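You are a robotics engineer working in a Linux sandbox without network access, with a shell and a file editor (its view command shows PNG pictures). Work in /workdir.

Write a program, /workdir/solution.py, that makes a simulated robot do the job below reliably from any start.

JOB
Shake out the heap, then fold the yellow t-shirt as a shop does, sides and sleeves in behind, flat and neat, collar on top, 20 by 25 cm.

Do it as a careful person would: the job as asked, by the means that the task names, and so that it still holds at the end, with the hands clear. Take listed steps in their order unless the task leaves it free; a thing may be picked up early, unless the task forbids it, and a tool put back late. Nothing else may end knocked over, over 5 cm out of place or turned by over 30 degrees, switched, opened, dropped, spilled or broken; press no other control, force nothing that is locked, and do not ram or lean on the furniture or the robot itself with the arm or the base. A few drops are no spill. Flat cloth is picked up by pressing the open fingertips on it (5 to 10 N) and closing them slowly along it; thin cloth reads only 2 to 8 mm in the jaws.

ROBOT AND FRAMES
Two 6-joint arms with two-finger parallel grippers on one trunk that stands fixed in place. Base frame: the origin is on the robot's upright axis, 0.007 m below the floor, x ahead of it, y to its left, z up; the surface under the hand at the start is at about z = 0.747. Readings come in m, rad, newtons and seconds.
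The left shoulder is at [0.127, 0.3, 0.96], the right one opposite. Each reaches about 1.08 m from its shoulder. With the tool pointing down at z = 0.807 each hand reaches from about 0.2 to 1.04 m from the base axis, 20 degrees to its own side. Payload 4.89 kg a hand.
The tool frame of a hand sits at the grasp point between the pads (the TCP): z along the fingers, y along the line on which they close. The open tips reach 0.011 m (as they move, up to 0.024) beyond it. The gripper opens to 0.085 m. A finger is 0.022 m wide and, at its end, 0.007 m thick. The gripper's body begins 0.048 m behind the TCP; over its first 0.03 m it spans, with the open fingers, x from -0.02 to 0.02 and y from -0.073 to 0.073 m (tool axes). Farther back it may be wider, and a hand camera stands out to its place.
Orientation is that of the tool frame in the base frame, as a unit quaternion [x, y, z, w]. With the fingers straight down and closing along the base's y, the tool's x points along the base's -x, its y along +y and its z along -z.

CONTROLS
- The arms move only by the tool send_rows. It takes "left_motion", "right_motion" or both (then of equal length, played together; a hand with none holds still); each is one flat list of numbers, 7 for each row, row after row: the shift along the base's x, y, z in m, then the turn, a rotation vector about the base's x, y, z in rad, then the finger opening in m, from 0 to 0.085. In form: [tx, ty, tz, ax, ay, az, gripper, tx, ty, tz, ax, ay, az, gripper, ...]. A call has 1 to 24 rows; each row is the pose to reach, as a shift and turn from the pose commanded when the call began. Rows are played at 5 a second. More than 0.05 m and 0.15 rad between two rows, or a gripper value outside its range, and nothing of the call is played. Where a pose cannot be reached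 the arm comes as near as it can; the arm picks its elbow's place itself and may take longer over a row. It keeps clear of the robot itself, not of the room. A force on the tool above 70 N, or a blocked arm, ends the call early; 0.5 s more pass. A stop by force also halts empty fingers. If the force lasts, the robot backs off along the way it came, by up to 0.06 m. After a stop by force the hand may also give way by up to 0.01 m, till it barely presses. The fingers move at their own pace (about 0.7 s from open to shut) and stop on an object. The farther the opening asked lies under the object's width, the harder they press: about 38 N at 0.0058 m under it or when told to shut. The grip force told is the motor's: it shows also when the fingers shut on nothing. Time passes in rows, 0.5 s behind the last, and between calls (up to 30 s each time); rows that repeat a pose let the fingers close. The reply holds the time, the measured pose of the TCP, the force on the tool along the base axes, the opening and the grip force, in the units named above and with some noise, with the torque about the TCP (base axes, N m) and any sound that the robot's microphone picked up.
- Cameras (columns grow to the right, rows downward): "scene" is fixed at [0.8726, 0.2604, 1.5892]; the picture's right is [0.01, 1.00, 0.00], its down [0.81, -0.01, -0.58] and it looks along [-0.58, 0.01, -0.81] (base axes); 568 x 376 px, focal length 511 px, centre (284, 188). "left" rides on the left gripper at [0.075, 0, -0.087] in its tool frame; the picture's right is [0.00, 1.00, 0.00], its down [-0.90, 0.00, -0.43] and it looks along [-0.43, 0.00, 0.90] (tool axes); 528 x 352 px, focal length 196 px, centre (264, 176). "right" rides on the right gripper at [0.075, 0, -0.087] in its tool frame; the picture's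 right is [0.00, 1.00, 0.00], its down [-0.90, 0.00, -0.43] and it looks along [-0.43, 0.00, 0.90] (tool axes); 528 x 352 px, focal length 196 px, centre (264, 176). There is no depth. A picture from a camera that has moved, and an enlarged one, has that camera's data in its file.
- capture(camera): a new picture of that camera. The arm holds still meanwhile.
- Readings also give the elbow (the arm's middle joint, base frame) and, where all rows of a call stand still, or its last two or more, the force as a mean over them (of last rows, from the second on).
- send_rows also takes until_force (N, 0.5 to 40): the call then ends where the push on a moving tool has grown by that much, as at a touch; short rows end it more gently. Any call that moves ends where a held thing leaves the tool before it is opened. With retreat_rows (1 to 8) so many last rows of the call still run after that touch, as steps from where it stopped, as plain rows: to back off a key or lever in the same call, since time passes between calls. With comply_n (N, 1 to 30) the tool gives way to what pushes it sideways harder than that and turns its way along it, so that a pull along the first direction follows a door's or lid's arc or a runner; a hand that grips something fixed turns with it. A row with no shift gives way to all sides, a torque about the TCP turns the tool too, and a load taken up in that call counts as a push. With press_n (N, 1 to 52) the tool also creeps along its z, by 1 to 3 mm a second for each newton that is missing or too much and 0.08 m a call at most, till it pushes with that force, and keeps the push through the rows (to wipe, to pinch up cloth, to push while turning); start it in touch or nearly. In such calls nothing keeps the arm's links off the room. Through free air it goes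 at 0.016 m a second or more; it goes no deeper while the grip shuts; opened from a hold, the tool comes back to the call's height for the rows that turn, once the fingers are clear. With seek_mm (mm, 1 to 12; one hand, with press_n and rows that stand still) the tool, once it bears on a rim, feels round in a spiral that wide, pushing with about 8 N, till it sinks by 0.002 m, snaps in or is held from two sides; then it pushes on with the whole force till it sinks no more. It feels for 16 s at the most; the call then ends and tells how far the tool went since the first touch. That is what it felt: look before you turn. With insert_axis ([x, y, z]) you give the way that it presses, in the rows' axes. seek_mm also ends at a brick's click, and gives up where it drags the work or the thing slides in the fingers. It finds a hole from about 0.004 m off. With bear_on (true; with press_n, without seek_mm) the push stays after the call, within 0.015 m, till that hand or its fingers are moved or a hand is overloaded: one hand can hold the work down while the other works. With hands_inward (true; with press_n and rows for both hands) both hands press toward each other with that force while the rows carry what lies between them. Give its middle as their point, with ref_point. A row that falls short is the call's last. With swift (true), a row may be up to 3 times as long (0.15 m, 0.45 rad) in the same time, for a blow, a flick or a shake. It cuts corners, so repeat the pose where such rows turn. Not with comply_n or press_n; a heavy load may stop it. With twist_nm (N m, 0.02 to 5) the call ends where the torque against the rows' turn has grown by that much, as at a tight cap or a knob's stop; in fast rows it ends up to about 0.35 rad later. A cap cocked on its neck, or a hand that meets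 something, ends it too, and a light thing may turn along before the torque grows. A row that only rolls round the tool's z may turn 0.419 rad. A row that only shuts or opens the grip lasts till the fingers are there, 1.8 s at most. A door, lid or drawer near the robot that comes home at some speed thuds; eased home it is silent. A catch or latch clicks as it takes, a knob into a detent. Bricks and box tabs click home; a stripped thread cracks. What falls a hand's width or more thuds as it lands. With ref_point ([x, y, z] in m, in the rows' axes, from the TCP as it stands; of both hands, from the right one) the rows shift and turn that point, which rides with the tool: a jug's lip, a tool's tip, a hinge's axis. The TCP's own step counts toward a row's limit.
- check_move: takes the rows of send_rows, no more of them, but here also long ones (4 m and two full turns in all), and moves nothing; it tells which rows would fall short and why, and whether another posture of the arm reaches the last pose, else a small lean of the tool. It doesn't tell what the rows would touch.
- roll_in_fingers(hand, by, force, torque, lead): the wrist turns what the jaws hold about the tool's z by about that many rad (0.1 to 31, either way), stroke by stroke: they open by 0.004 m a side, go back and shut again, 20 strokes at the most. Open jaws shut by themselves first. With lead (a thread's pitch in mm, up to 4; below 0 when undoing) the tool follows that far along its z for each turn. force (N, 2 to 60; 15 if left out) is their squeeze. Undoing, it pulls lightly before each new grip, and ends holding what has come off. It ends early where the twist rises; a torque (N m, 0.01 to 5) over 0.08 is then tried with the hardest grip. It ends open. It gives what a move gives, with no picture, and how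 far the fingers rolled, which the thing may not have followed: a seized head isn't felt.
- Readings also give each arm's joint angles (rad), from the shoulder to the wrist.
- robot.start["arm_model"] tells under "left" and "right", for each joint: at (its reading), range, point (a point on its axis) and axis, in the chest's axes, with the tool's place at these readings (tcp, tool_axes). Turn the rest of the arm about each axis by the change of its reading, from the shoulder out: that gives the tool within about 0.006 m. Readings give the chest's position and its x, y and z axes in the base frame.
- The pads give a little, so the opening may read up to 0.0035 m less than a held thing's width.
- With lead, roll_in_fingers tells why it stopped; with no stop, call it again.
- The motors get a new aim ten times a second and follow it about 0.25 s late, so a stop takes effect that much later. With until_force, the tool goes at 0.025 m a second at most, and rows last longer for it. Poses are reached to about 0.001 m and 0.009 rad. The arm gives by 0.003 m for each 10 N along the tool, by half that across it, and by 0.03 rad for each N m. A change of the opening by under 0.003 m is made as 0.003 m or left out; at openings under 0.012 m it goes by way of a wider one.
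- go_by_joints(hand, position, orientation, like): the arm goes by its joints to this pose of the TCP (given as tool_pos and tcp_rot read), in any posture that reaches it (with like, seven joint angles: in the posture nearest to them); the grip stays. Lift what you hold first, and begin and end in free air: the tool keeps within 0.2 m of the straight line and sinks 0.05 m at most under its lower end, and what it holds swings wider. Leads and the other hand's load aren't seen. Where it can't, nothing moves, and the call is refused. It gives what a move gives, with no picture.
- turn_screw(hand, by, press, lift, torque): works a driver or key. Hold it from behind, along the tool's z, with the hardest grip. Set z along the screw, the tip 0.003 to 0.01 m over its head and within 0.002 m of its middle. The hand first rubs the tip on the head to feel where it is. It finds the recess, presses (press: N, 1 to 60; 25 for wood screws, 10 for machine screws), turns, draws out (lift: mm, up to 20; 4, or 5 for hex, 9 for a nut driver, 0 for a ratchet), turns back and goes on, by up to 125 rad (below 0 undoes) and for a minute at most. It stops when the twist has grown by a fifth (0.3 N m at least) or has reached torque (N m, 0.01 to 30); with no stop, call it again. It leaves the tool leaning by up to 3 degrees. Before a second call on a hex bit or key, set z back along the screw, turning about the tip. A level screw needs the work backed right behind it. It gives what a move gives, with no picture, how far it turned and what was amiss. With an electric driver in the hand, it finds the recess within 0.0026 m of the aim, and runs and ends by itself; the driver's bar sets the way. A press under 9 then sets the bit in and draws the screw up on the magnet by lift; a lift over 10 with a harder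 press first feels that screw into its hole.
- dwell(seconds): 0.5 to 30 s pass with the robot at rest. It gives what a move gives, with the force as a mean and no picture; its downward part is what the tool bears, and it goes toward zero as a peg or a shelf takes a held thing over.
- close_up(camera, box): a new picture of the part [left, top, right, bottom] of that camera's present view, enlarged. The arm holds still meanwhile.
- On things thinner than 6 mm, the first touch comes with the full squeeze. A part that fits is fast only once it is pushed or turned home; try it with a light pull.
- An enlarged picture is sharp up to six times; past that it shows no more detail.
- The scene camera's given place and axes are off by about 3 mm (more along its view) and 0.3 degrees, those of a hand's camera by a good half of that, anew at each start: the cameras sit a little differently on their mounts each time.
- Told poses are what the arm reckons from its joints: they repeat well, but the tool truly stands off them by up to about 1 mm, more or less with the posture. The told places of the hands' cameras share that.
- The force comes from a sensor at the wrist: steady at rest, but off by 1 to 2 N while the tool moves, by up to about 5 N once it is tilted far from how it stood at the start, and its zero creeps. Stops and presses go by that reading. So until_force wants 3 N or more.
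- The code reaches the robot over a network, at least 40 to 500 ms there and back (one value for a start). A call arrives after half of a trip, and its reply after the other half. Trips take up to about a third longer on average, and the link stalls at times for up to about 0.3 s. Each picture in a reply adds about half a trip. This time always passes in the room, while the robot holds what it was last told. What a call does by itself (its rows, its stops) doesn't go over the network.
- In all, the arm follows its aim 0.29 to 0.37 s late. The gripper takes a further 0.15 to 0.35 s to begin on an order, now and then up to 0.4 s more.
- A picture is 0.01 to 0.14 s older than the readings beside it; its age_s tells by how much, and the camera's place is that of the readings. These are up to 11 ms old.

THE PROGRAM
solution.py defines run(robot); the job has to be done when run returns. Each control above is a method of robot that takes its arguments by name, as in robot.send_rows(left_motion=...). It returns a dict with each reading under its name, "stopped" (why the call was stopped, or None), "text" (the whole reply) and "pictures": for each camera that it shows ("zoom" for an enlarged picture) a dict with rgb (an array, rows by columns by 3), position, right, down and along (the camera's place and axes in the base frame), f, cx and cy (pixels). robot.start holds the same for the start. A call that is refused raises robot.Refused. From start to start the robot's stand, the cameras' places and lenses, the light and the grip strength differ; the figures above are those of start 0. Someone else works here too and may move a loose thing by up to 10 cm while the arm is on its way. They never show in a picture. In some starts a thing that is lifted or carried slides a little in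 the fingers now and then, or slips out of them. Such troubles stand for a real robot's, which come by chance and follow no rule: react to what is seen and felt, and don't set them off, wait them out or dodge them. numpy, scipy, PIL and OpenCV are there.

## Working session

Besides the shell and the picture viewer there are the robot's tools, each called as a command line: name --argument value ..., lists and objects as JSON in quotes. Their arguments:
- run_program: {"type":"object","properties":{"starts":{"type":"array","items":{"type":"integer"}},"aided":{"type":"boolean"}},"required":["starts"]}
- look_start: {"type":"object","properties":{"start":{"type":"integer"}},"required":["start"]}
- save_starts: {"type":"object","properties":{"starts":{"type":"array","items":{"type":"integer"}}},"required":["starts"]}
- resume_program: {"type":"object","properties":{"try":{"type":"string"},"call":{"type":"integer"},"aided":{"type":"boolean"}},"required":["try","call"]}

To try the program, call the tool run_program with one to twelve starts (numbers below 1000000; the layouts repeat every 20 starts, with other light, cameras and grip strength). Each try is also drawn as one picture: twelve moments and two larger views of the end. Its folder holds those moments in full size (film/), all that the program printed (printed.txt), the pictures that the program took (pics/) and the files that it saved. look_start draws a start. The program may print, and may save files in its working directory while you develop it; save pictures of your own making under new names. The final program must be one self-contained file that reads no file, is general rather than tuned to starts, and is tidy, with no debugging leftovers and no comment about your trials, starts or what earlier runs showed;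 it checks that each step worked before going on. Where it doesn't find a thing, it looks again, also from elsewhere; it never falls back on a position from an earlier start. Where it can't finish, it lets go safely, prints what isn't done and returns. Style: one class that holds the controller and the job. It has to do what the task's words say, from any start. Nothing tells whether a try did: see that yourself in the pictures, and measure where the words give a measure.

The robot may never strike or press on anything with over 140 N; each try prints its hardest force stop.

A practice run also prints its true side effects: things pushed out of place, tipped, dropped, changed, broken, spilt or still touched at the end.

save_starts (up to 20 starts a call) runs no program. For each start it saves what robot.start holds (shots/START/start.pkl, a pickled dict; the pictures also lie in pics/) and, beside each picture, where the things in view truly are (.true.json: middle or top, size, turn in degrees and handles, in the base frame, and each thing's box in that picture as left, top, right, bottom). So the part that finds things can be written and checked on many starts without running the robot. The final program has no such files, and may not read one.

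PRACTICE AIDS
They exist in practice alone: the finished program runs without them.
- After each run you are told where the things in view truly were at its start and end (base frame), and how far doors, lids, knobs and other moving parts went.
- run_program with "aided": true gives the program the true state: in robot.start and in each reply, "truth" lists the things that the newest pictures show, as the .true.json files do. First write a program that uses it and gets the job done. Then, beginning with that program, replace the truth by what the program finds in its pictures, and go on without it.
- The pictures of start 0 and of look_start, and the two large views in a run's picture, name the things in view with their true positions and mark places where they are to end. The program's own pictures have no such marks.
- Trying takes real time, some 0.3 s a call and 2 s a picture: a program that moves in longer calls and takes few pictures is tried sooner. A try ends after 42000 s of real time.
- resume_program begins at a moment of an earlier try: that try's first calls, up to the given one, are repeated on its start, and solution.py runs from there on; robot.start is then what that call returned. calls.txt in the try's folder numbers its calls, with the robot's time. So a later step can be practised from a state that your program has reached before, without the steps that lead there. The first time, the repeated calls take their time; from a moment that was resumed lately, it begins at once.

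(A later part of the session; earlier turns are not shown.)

View /workdir/dev/m_scene0.png

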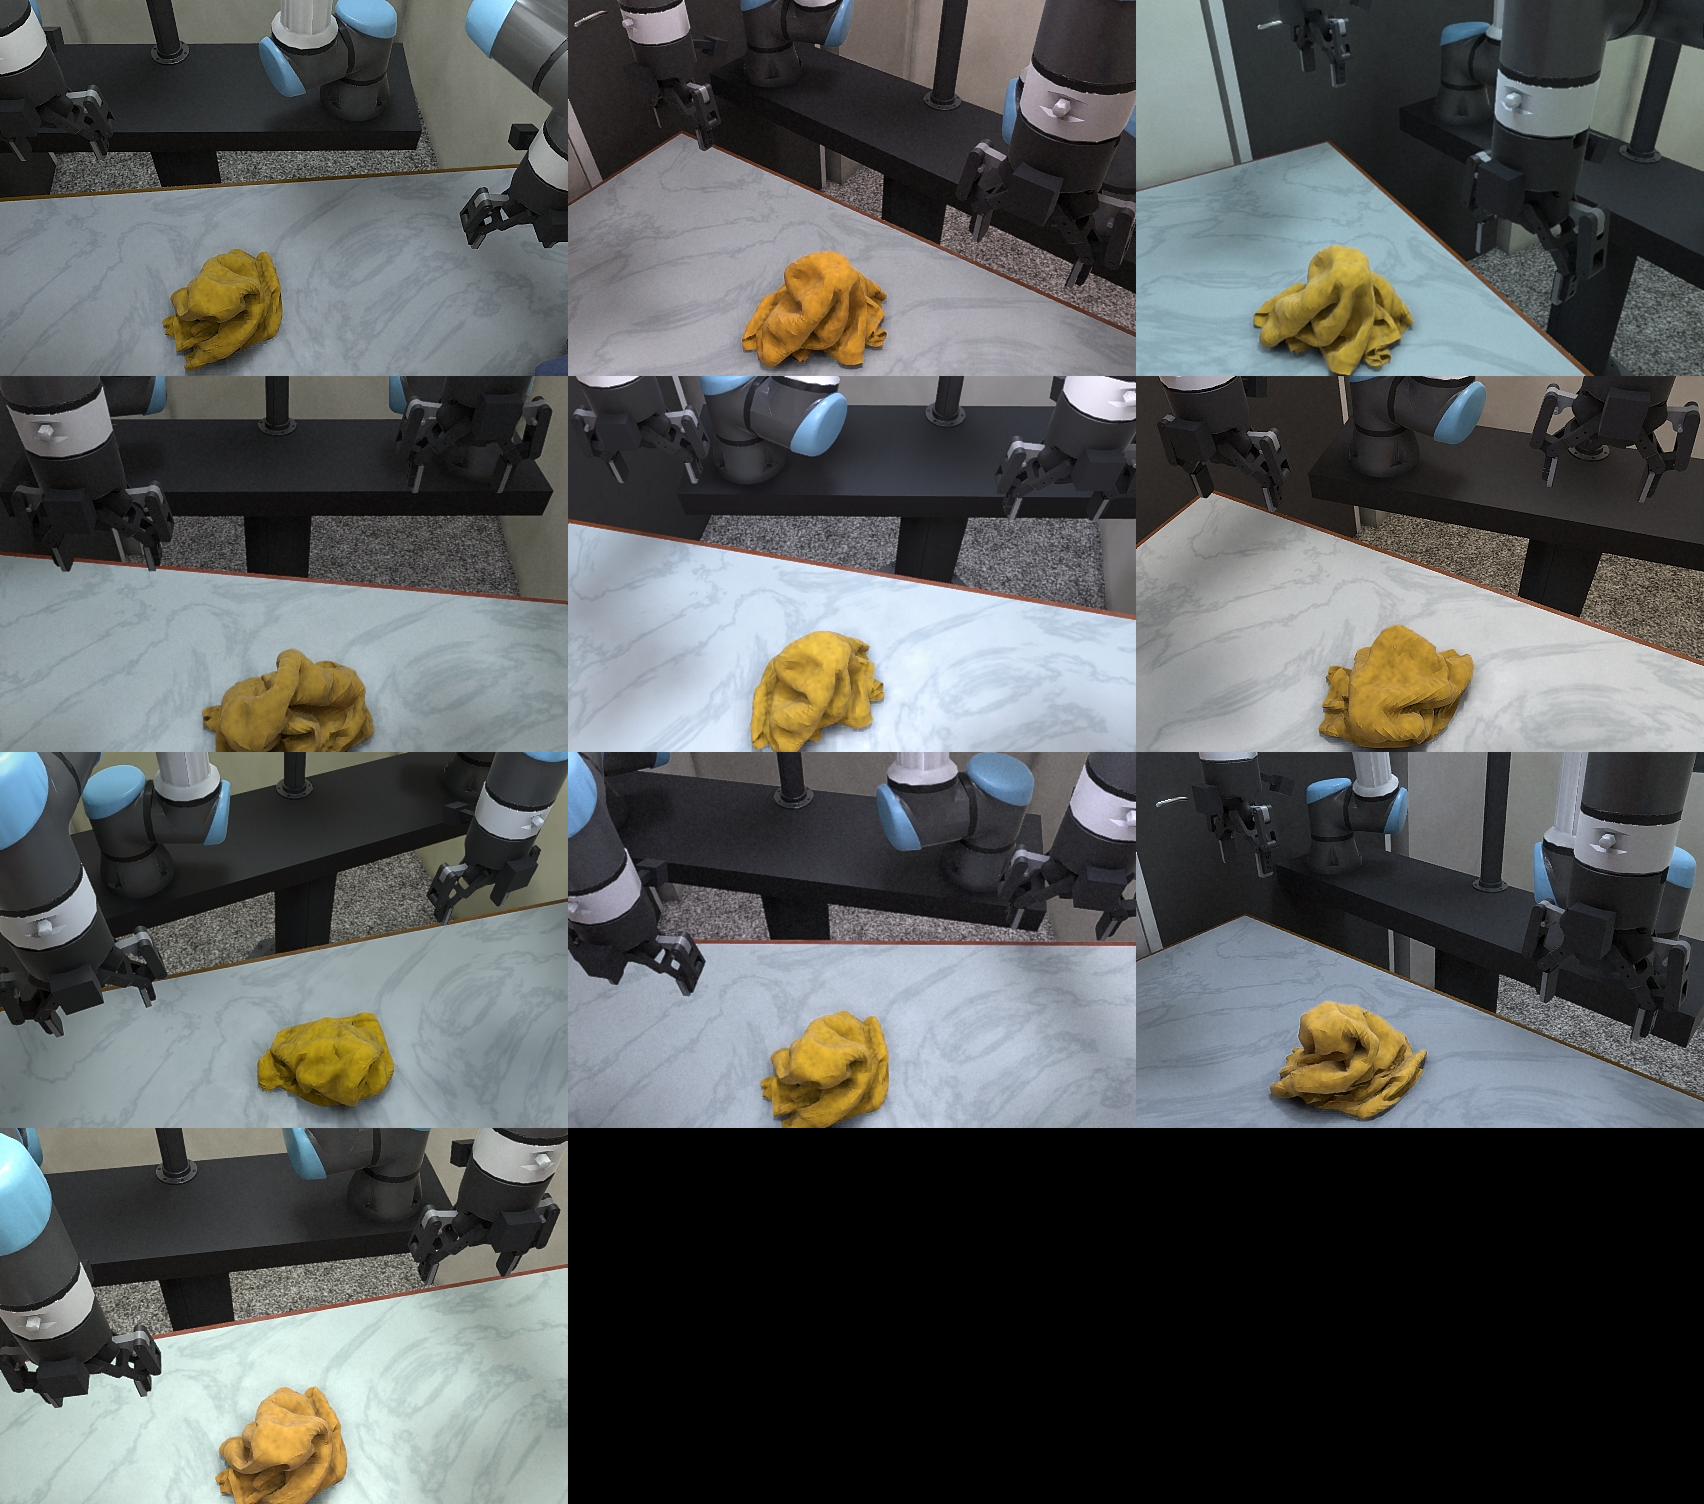

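View /workdir/dev/m_scene1.png

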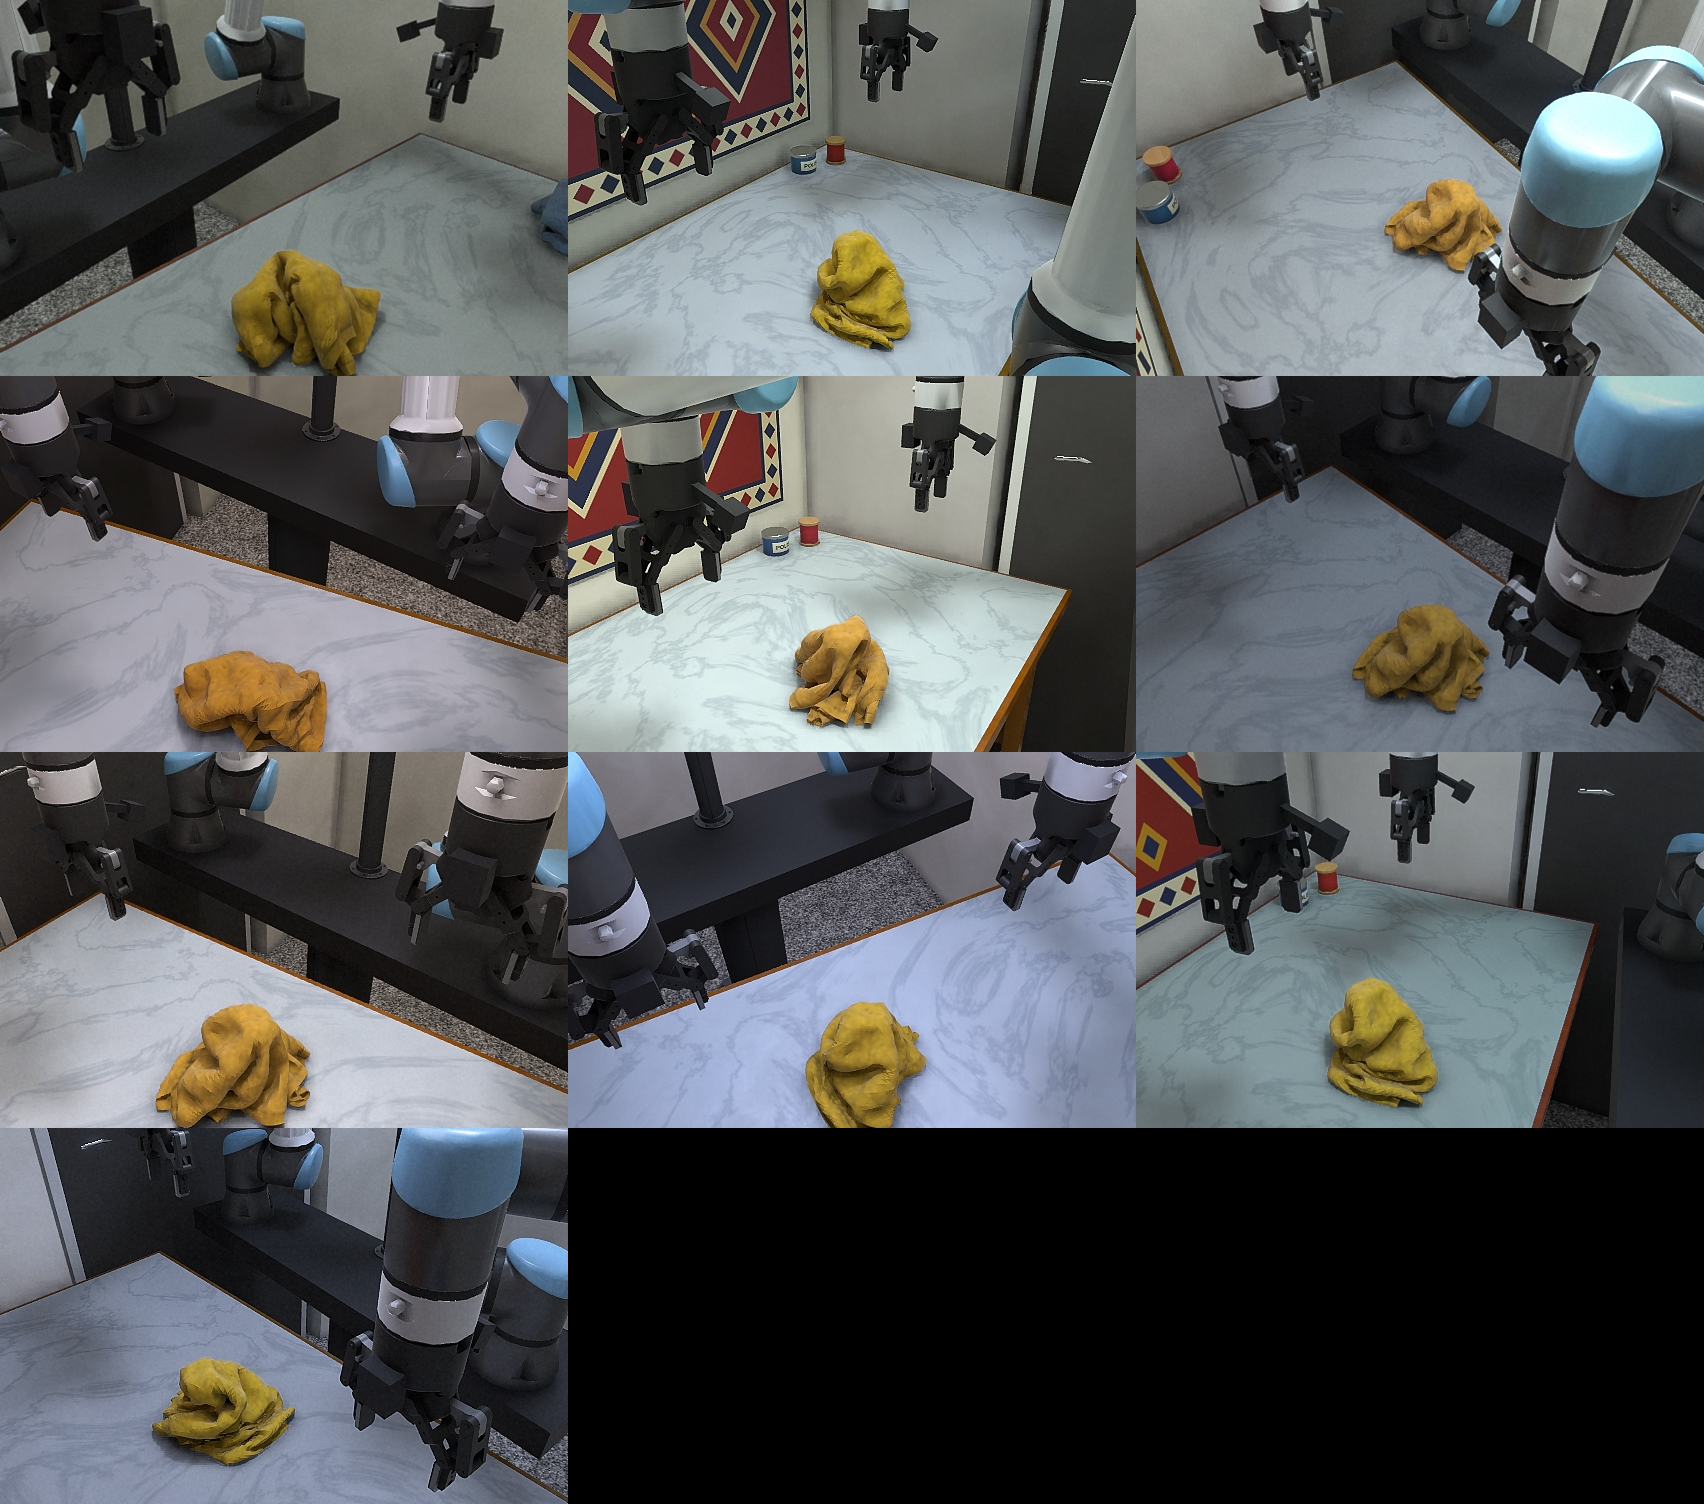

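View /workdir/dev/m_right0.png

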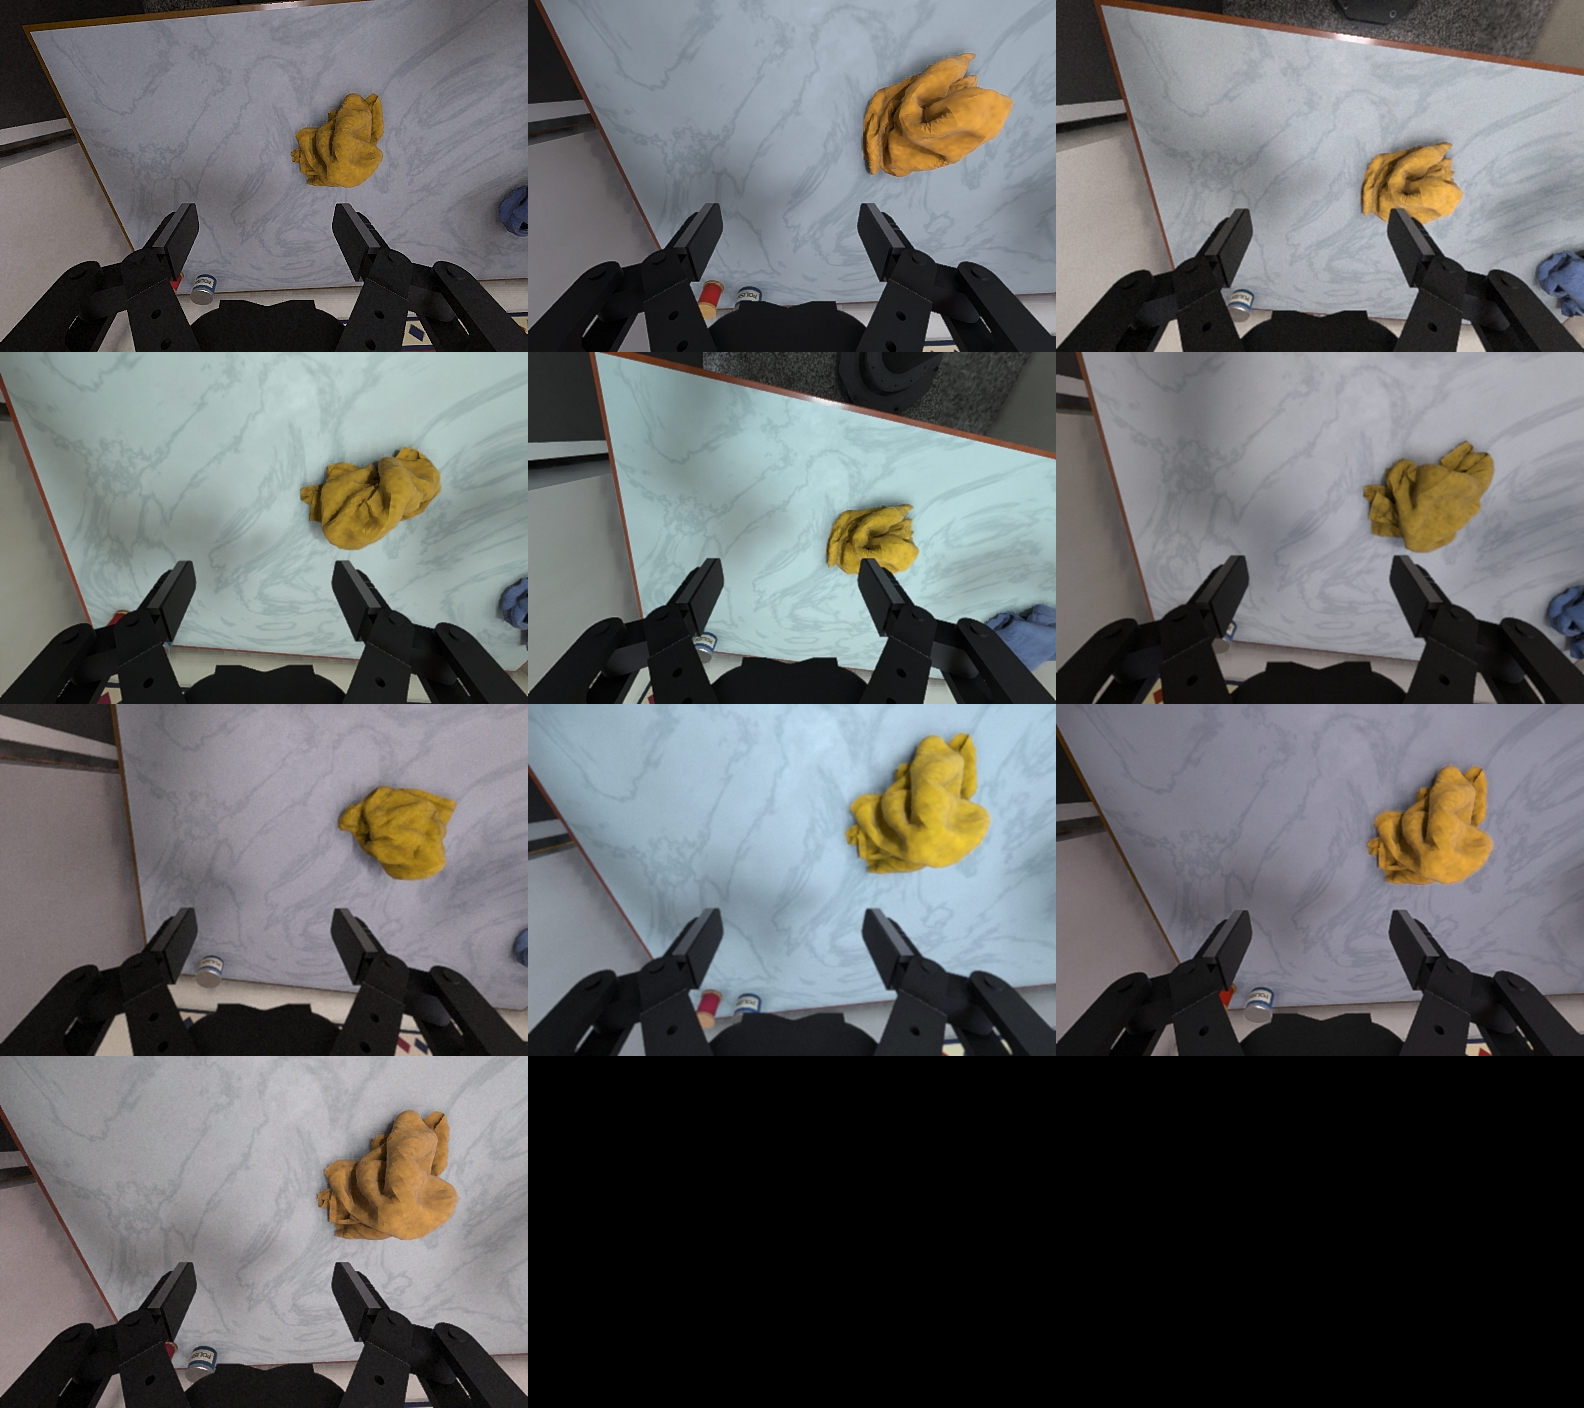

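View /workdir/dev/m_left1.png

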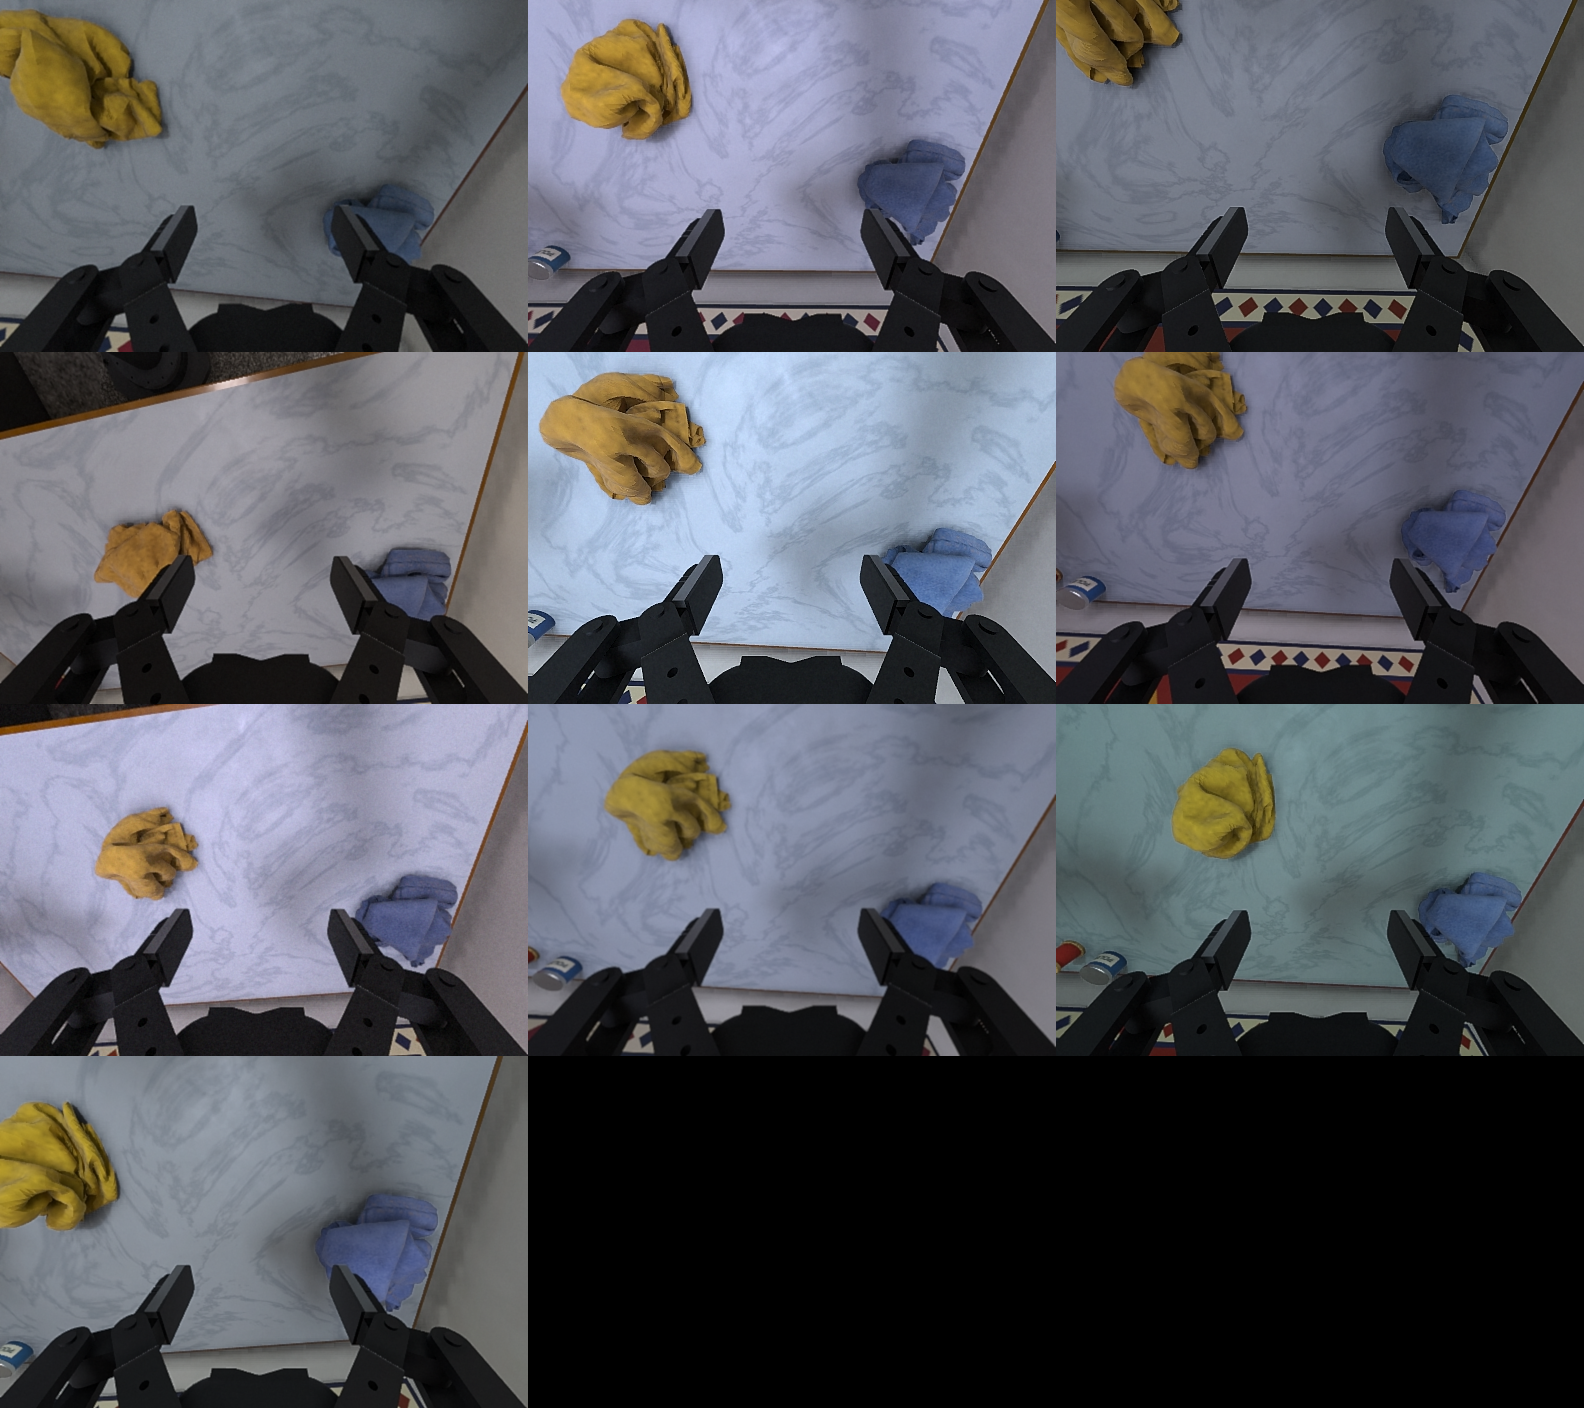

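```bash
cd /workdir; which gcc g++ cc clang; python3 --version; pip list 2>/dev/null | head -50; lscpu | grep -E "Model name|Flags" | cut -c1-600
cat > dev/ortho0.py <<'E'
import pickle, numpy as np, cv2
from PIL import Image
def ortho(p,z,x0=0.0,x1=1.3,y0=-1.1,y1=1.1,s=0.004):
    xs=np.arange(x1,x0,-s); ys=np.arange(y1,y0,-s)
    X,Y=np.meshgrid(xs,ys,indexing='ij')
    P=np.stack([X,Y,np.full_like(X,z)],-1)-p['position']
    d=P@p['along']
    u=p['cx']+p['f']*(P@p['right'])/d; v=p['cy']+p['f']*(P@p['down'])/d
    u[d<0.01]=-10
    im=cv2.remap(p['rgb'],u.astype('f4'),v.astype('f4'),cv2.INTER_LINEAR)
    ok=(u>0)&(v>0)&(u<p['rgb'].shape[1]-1)&(v<p['rgb'].shape[0]-1)
    return im,ok
tiles=[]
for i in [0,2,4,5,6,7,11,13,14]:
    s=pickle.load(open(f'shots/{i}/start.pkl','rb'))
    out=None
    for c in ['scene','left','right']:
        im,ok=ortho(s['pictures'][c],0.742)
        if out is None: out=np.zeros_like(im)
        m=ok&((im.max(-1)>60)|(out.max(-1)==0))
        out[m]=im[m]
    for x in np.arange(0,1.3,0.2): cv2.line(out,(0,int((1.3-x)/0.004)),(550,int((1.3-x)/0.004)),(255,0,0),1)
    for y in np.arange(-1,1.1,0.2): cv2.line(out,(int((1.1-y)/0.004),0),(int((1.1-y)/0.004),325),(255,0,0) if abs(y)>.01 else (0,255,0),1)
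    cv2.putText(out,str(i),(5,20),0,0.7,(255,255,255),2)
    tiles.append(out)
Image.fromarray(np.vstack([np.hstack(tiles[k:k+3]) for k in (0,3,6)])).save('dev/o.png')
E
python3 dev/ortho0.py
python3 -c "
import pickle
for i in range(20):
    s=pickle.load(open(f'shots/{i}/start.pkl','rb')); p=s['pictures']['scene']; print(i,p['position'],p['along'].round(2),p['f'],s['pictures']['left']['f'],s['pictures']['right']['f'],s['left_tool_pos'],s['right_tool_pos'])
"
```

```text
Python 3.13.15
0 [0.8726 0.2604 1.5892] [-0.58  0.01 -0.81] 510.6 196.0 196.0 [0.5579, 0.5454, 1.0391] [0.4743, -0.0082, 1.117]
1 [0.8979 0.4841 1.4627] [-0.6  -0.46 -0.66] 516.5 196.0 196.0 [0.5418, 0.4118, 1.1] [0.5535, -0.0903, 1.0292]
2 [0.953  0.4671 1.3319] [-0.55 -0.66 -0.52] 516.5 196.0 196.0 [0.6299, 0.2373, 1.0189] [0.5512, -0.2472, 1.0625]
3 [0.9942 0.002  1.426 ] [-0.71  0.01 -0.71] 516.5 196.0 196.0 [0.5245, 0.1979, 1.0876] [0.5943, -0.1816, 1.0362]
4 [ 0.868  -0.1908  1.5476] [-0.58 -0.01 -0.81] 516.5 196.0 196.0 [0.4732, 0.0276, 1.112] [0.3934, -0.4492, 1.0845]
5 [ 0.9443 -0.0828  1.4368] [-0.67 -0.2  -0.72] 516.5 196.0 196.0 [0.4737, -0.0278, 1.1112] [0.5285, -0.4322, 1.0489]
6 [ 0.8992 -0.4296  1.5712] [-0.57  0.23 -0.79] 516.5 196.0 196.0 [0.5603, -0.0132, 1.0393] [0.5796, -0.5053, 1.1062]
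7 [0.8467 0.3037 1.5497] [-0.59 -0.1  -0.8 ] 516.5 196.0 196.0 [0.46, 0.4625, 1.109] [0.5604, 0.0074, 1.0263]
8 [0.9575 0.6433 1.3076] [-0.67 -0.57 -0.48] 516.5 196.0 196.0 [0.5421, 0.5087, 1.0099] [0.5596, -0.032, 1.0369]
9 [0.8596 0.0904 1.5055] [-0.59  0.09 -0.8 ] 516.5 196.0 196.0 [0.4946, 0.3572, 1.0659] [0.5571, -0.0673, 1.005]
10 [ 0.8693 -0.6543  1.3251] [-0.52  0.69 -0.51] 516.5 196.0 196.0 [0.6194, 0.0993, 1.0294] [0.4857, -0.3995, 1.1212]
11 [0.06   0.7343 1.3373] [ 0.5  -0.75 -0.44] 516.5 196.0 196.0 [0.5286, 0.4, 1.085] [0.548, -0.1186, 1.0678]
12 [0.8459 0.5473 1.5352] [-0.38 -0.54 -0.75] 467.7 196.0 196.0 [0.6406, 0.4386, 1.0565] [0.6084, -0.1516, 1.0258]
13 [0.8451 0.4731 1.5096] [-0.56 -0.35 -0.75] 516.5 196.0 196.0 [0.3935, 0.4811, 1.0413] [0.5586, -0.0467, 1.0108]
14 [0.2495 0.6214 1.2907] [ 0.43 -0.8  -0.42] 516.5 196.0 196.0 [0.6616, 0.2453, 1.0234] [0.5254, -0.197, 1.0295]
15 [0.8899 0.3463 1.5266] [-0.52 -0.45 -0.73] 516.5 196.0 196.0 [0.6187, 0.2843, 1.1055] [0.5461, -0.2555, 1.02]
16 [0.8579 0.5048 1.4111] [-0.61 -0.5  -0.62] 516.5 196.0 196.0 [0.4463, 0.3973, 1.0969] [0.556, -0.0662, 1.0183]
17 [ 0.8988 -0.2313  1.5185] [-0.55  0.33 -0.77] 516.5 196.0 196.0 [0.6254, 0.2136, 1.066] [0.5456, -0.2581, 1.0434]
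18 [0.2556 0.6188 1.3603] [ 0.29 -0.81 -0.51] 516.5 196.0 196.0 [0.5606, 0.2281, 1.0957] [0.5389, -0.1551, 1.0442]
19 [0.8309 0.727  1.4153] [-0.5  -0.64 -0.58] 516.5 196.0 196.0 [0.5459, 0.54, 1.0345] [0.4726, -0.0404, 1.1046]which: no gcc in (/usr/local/sbin:/usr/local/bin:/usr/sbin:/usr/bin:/sbin:/bin)
which: no g++ in (/usr/local/sbin:/usr/local/bin:/usr/sbin:/usr/bin:/sbin:/bin)
which: no cc in (/usr/local/sbin:/usr/local/bin:/usr/sbin:/usr/bin:/sbin:/bin)
which: no clang in (/usr/local/sbin:/usr/local/bin:/usr/sbin:/usr/bin:/sbin:/bin)
bash: lscpu: command not found
```

View /workdir/dev/o.png

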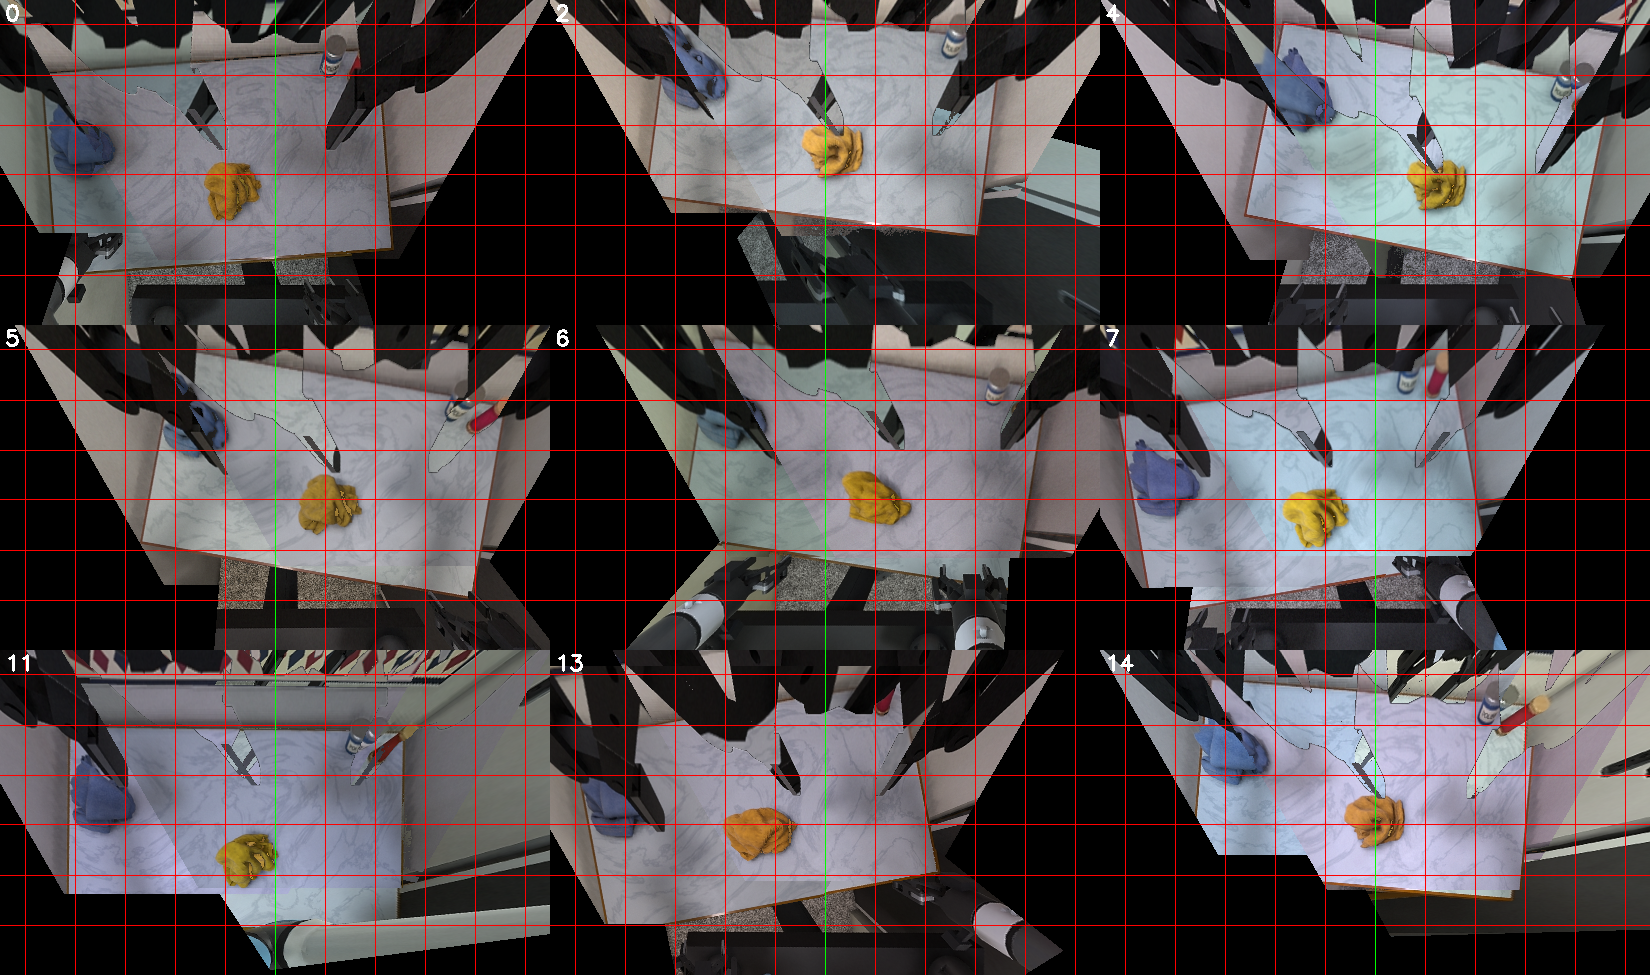

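```bash
cd /workdir; cat > dev/base.py <<'E'
import time, pickle
import numpy as np, cv2
from scipy.spatial.transform import Rotation as Rot, Slerp

HANDS = ("left", "right")
def down(yaw=0.0):
    return Rot.from_rotvec([0,0,yaw])*Rot.from_quat([0,1,0,0])
def frame(z, y):
    z=np.array(z,float); z/=np.linalg.norm(z); y=np.array(y,float); y-=z*(y@z); y/=np.linalg.norm(y)
    return Rot.from_matrix(np.column_stack([np.cross(y,z),y,z]))
class B:
    def __init__(s, robot):
        s.robot=robot; s.r=robot.start; s.t0=time.time(); s.n=0
        s.grip={h:(0.085 if s.r[h+'_opening']>0.02 else 0.0) for h in HANDS}
    def pos(s,h): return np.array(s.r[h+'_tool_pos'])
    def rot(s,h): return Rot.from_quat(s.r[h+'_tcp_rot'])
    def log(s,tag):
        r=s.r
        print(f"[{time.time()-s.t0:6.0f}s sim {r['time_s']:.1f}] {tag} stop={r['stopped']} pics={list(r.get('pictures',{}))}",
          *[f"\n     {h} {r[h+'_tool_pos']} F{r[h+'_ft_force']} o={r[h+'_opening']} g={r[h+'_finger_force']} j={r[h+'_joint angles']}" for h in HANDS], flush=True)
    def shirt(s,r=None):
        for t in (r or s.r).get('truth',[]):
            if 'shirt' in t['name']: return t
    def play(s, paths, **kw):
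        """paths: hand -> list of (pos, rot, grip)"""
        n=max(len(p) for p in paths.values())
        for a in range(0,n,24):
            args={}
            for h,p in paths.items():
                p0,r0=s.pos(h),s.rot(h); rows=[]
                for k in range(a,min(a+24,n)):
                    q,r,g=p[min(k,len(p)-1)]
                    rows+= [*(q-p0),*(r*r0.inv()).as_rotvec(),g]; s.grip[h]=g
                args[h+'_motion']=[float(v) for v in rows]
            s.r=s.robot.send_rows(**args,**kw)
            if s.r['stopped']: break
        return s.r
    def move(s, step=0.045, turn=0.135, hold=0, kw={}, **goals):
        """hand=(pos, rot, grip)"""
        G={}; n=1
        for h,g in goals.items():
            g=list(g)+[None]*3
            p=s.pos(h) if g[0] is None else np.array(g[0],float); r=s.rot(h) if g[1] is None else g[1]
            G[h]=(p,r,s.grip[h] if g[2] is None else g[2])
            n=max(n,int(np.ceil(np.linalg.norm(p-s.pos(h))/step)),int(np.ceil((r*s.rot(h).inv()).magnitude()/turn)))
        paths={}
        for h,(p,r,g) in G.items():
            p0,r0=s.pos(h),s.rot(h); v=(r*r0.inv()).as_rotvec()
            paths[h]=[(p0+(p-p0)*k/n,Rot.from_rotvec(v*k/n)*r0,g) for k in range(1,n+1)]+[(p,r,g)]*hold
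        return s.play(paths,**kw)
    def cap(s,c,name=None):
        r=s.robot.capture(camera=c); p=r['pictures'][c]
        if 'truth' in r: p['truth']=s.shirt(r); print('   truth',p['truth'])
        if name: pickle.dump(p,open(name+'.pkl','wb'))
        return p
    def zoom(s,c,box,name=None):
        r=s.robot.close_up(camera=c,box=[int(b) for b in box]); p=r['pictures']['zoom']
        if name: pickle.dump(p,open(name+'.pkl','wb'))
        return p
E
cat > dev/e1.py <<'E'
def run(robot):
    b=B(robot); b.log('start')
    import os; print(os.getcwd(), os.listdir('.'))
    t=b.shirt(); print(t); c=np.array(t['centre'])
    b.move(left=([c[0],c[1],1.0],down(0)), right=([0.5,-0.4,1.1],down(0))); b.log('above'); print(b.r['text'])
    b.move(left=([c[0],c[1],0.80],down(0))); b.log('down')
    b.move(left=(None,None,0.0),hold=4); b.log('closed')
    b.move(left=([0.6,0.05,1.2],down(0))); b.log('lift')
    b.move(left=([0.6,0.05,1.45],frame([0,-1,-0.6],[1,0,0]) if 0 else down(0))); b.log('lift2'); print(b.r['text'])
    b.cap('scene'); b.log('cap')
    b.move(right=([0.6,-0.4,1.1],frame([0,1,-0.47],[-1,0,0]))); b.log('look'); print(b.r['text'])
    b.cap('right'); b.log('cap')
    p=b.zoom('right',[132,0,396,352]); b.log('zoom'); print(p['rgb'].shape,p['f'],p['cx'],p['cy'])
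    p=b.zoom('right',[132,88,396,264]); b.log('zoom'); print(p['rgb'].shape,p['f'],p['cx'],p['cy'])
    b.r=robot.dwell(seconds=3); b.log('dwell')
E
cat dev/base.py dev/e1.py > solution.py
```

```text
(no output)
```

run_program --starts '[3]' --aided true

```text
start 3: the program ran to its end; ended at 22 s after 11 calls; force stops 0; side effects: kid tee is still touched; picture: runs/003_start3/film.png
truly, at the start (base frame, m): yellow t-shirt middle [0.628, 0.014, 0.776], its own corners (two of the hem, then the upper outer ends) [[0.578, 0.083, 0.747], [0.587, 0.001, 0.742], [0.62, -0.097, 0.742], [0.557, 0.078, 0.742]], the middle of its top edge [0.683, -0.017, 0.743], 17% lying open
truly, at the end (base frame, m): yellow t-shirt middle [0.6, 0.056, 1.26], its own corners (two of the hem, then the upper outer ends) [[0.559, 0.091, 1.206], [0.542, 0.056, 1.192], [0.609, 0.023, 1.156], [0.552, 0.097, 1.136]], the middle of its top edge [0.696, 0.06, 1.201], 12% lying open

left_elbow: [0.312, 0.307, 1.283]
right_tool_pos: [0.5766, -0.3979, 1.1005]
right_tcp_rot: [-0.489, 0.755, 0.308, 0.309]
right_ft_force: [5.0, -3.5, 2.4]
right_moment: [0.01, 0.4, 0.81]
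right_opening: 0.0852
right_finger_force: 0.0
right_joint angles: [-0.6, 0.033, 0.0, 1.772, 1.36, 0.759, -1.944]
right_elbow: [0.076, -0.4221, 1.385]
right joints allow a turn about the tool's z of: [4.887, -1.047]
the right forearm leant on something, up to 28 N
chest position: [0.0002, 0.0001, 0.96]
chest axes: [[1.0, 0.0, -0.0001], [0.0, 1.0, -0.0002], [0.0001, 0.0002, 1.0]]
stops so far: 1
stopped in row 13 (right hand): the arm was blocked; the commanded pose is now the measured one
   truth {'name': 'yellow t-shirt', 'centre': [0.6, 0.056, 1.259], 'corners': [[0.63, -0.011, 1.287], [0.704, 0.049, 1.206], [0.622, 0.157, 1.188], [0.503, 0.063, 1.273]], 'top_z': 1.369, 'own_corners': [[0.559, 0.091, 1.206], [0.543, 0.056, 1.192], [0.61, 0.024, 1.156], [0.552, 0.097, 1.136]], 'lies_open': 0.12, 'neck': [0.696, 0.061, 1.201]}
[   263s sim 17.2] cap stop=stopped in row 13 (right hand): the arm was blocked; the commanded pose is now the measured one pics=[] 
     left [0.5987, 0.0508, 1.3342] F[-0.1, -0.7, -0.2] o=0.0084 g=48.6 j=[0.394, 0.709, 0.0, 0.021, 0.737, 1.573, 0.394] 
     right [0.5766, -0.3979, 1.1005] F[5.0, -3.5, 2.4] o=0.0852 g=0.0 j=[-0.6, 0.033, 0.0, 1.772, 1.36, 0.759, -1.944]
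[   268s sim 17.2] zoom stop=stopped in row 13 (right hand): the arm was blocked; the commanded pose is now the measured one pics=[] 
     left [0.5987, 0.0508, 1.3342] F[-0.1, -0.7, -0.2] o=0.0084 g=48.6 j=[0.394, 0.709, 0.0, 0.021, 0.737, 1.573, 0.394] 
     right [0.5766, -0.3979, 1.1005] F[5.0, -3.5, 2.4] o=0.0852 g=0.0 j=[-0.6, 0.033, 0.0, 1.772, 1.36, 0.759, -1.944]
(352, 528, 3) 196.0 264.0 176.0
[   272s sim 17.2] zoom stop=stopped in row 13 (right hand): the arm was blocked; the commanded pose is now the measured one pics=[] 
     left [0.5987, 0.0508, 1.3342] F[-0.1, -0.7, -0.2] o=0.0084 g=48.6 j=[0.394, 0.709, 0.0, 0.021, 0.737, 1.573, 0.394] 
     right [0.5766, -0.3979, 1.1005] F[5.0, -3.5, 2.4] o=0.0852 g=0.0 j=[-0.6, 0.033, 0.0, 1.772, 1.36, 0.759, -1.944]
(352, 528, 3) 392.1 264.0 176.0
[   320s sim 21.7] dwell stop=None pics=[] 
     left [0.5985, 0.0504, 1.3342] F[-0.2, -0.8, -0.4] o=0.0084 g=48.9 j=[0.394, 0.709, 0.0, 0.021, 0.737, 1.573, 0.394] 
     right [0.5762, -0.3981, 1.1003] F[5.2, -3.7, 2.5] o=0.0852 g=0.1 j=[-0.6, 0.031, 0.0, 1.773, 1.361, 0.759, -1.941]
```

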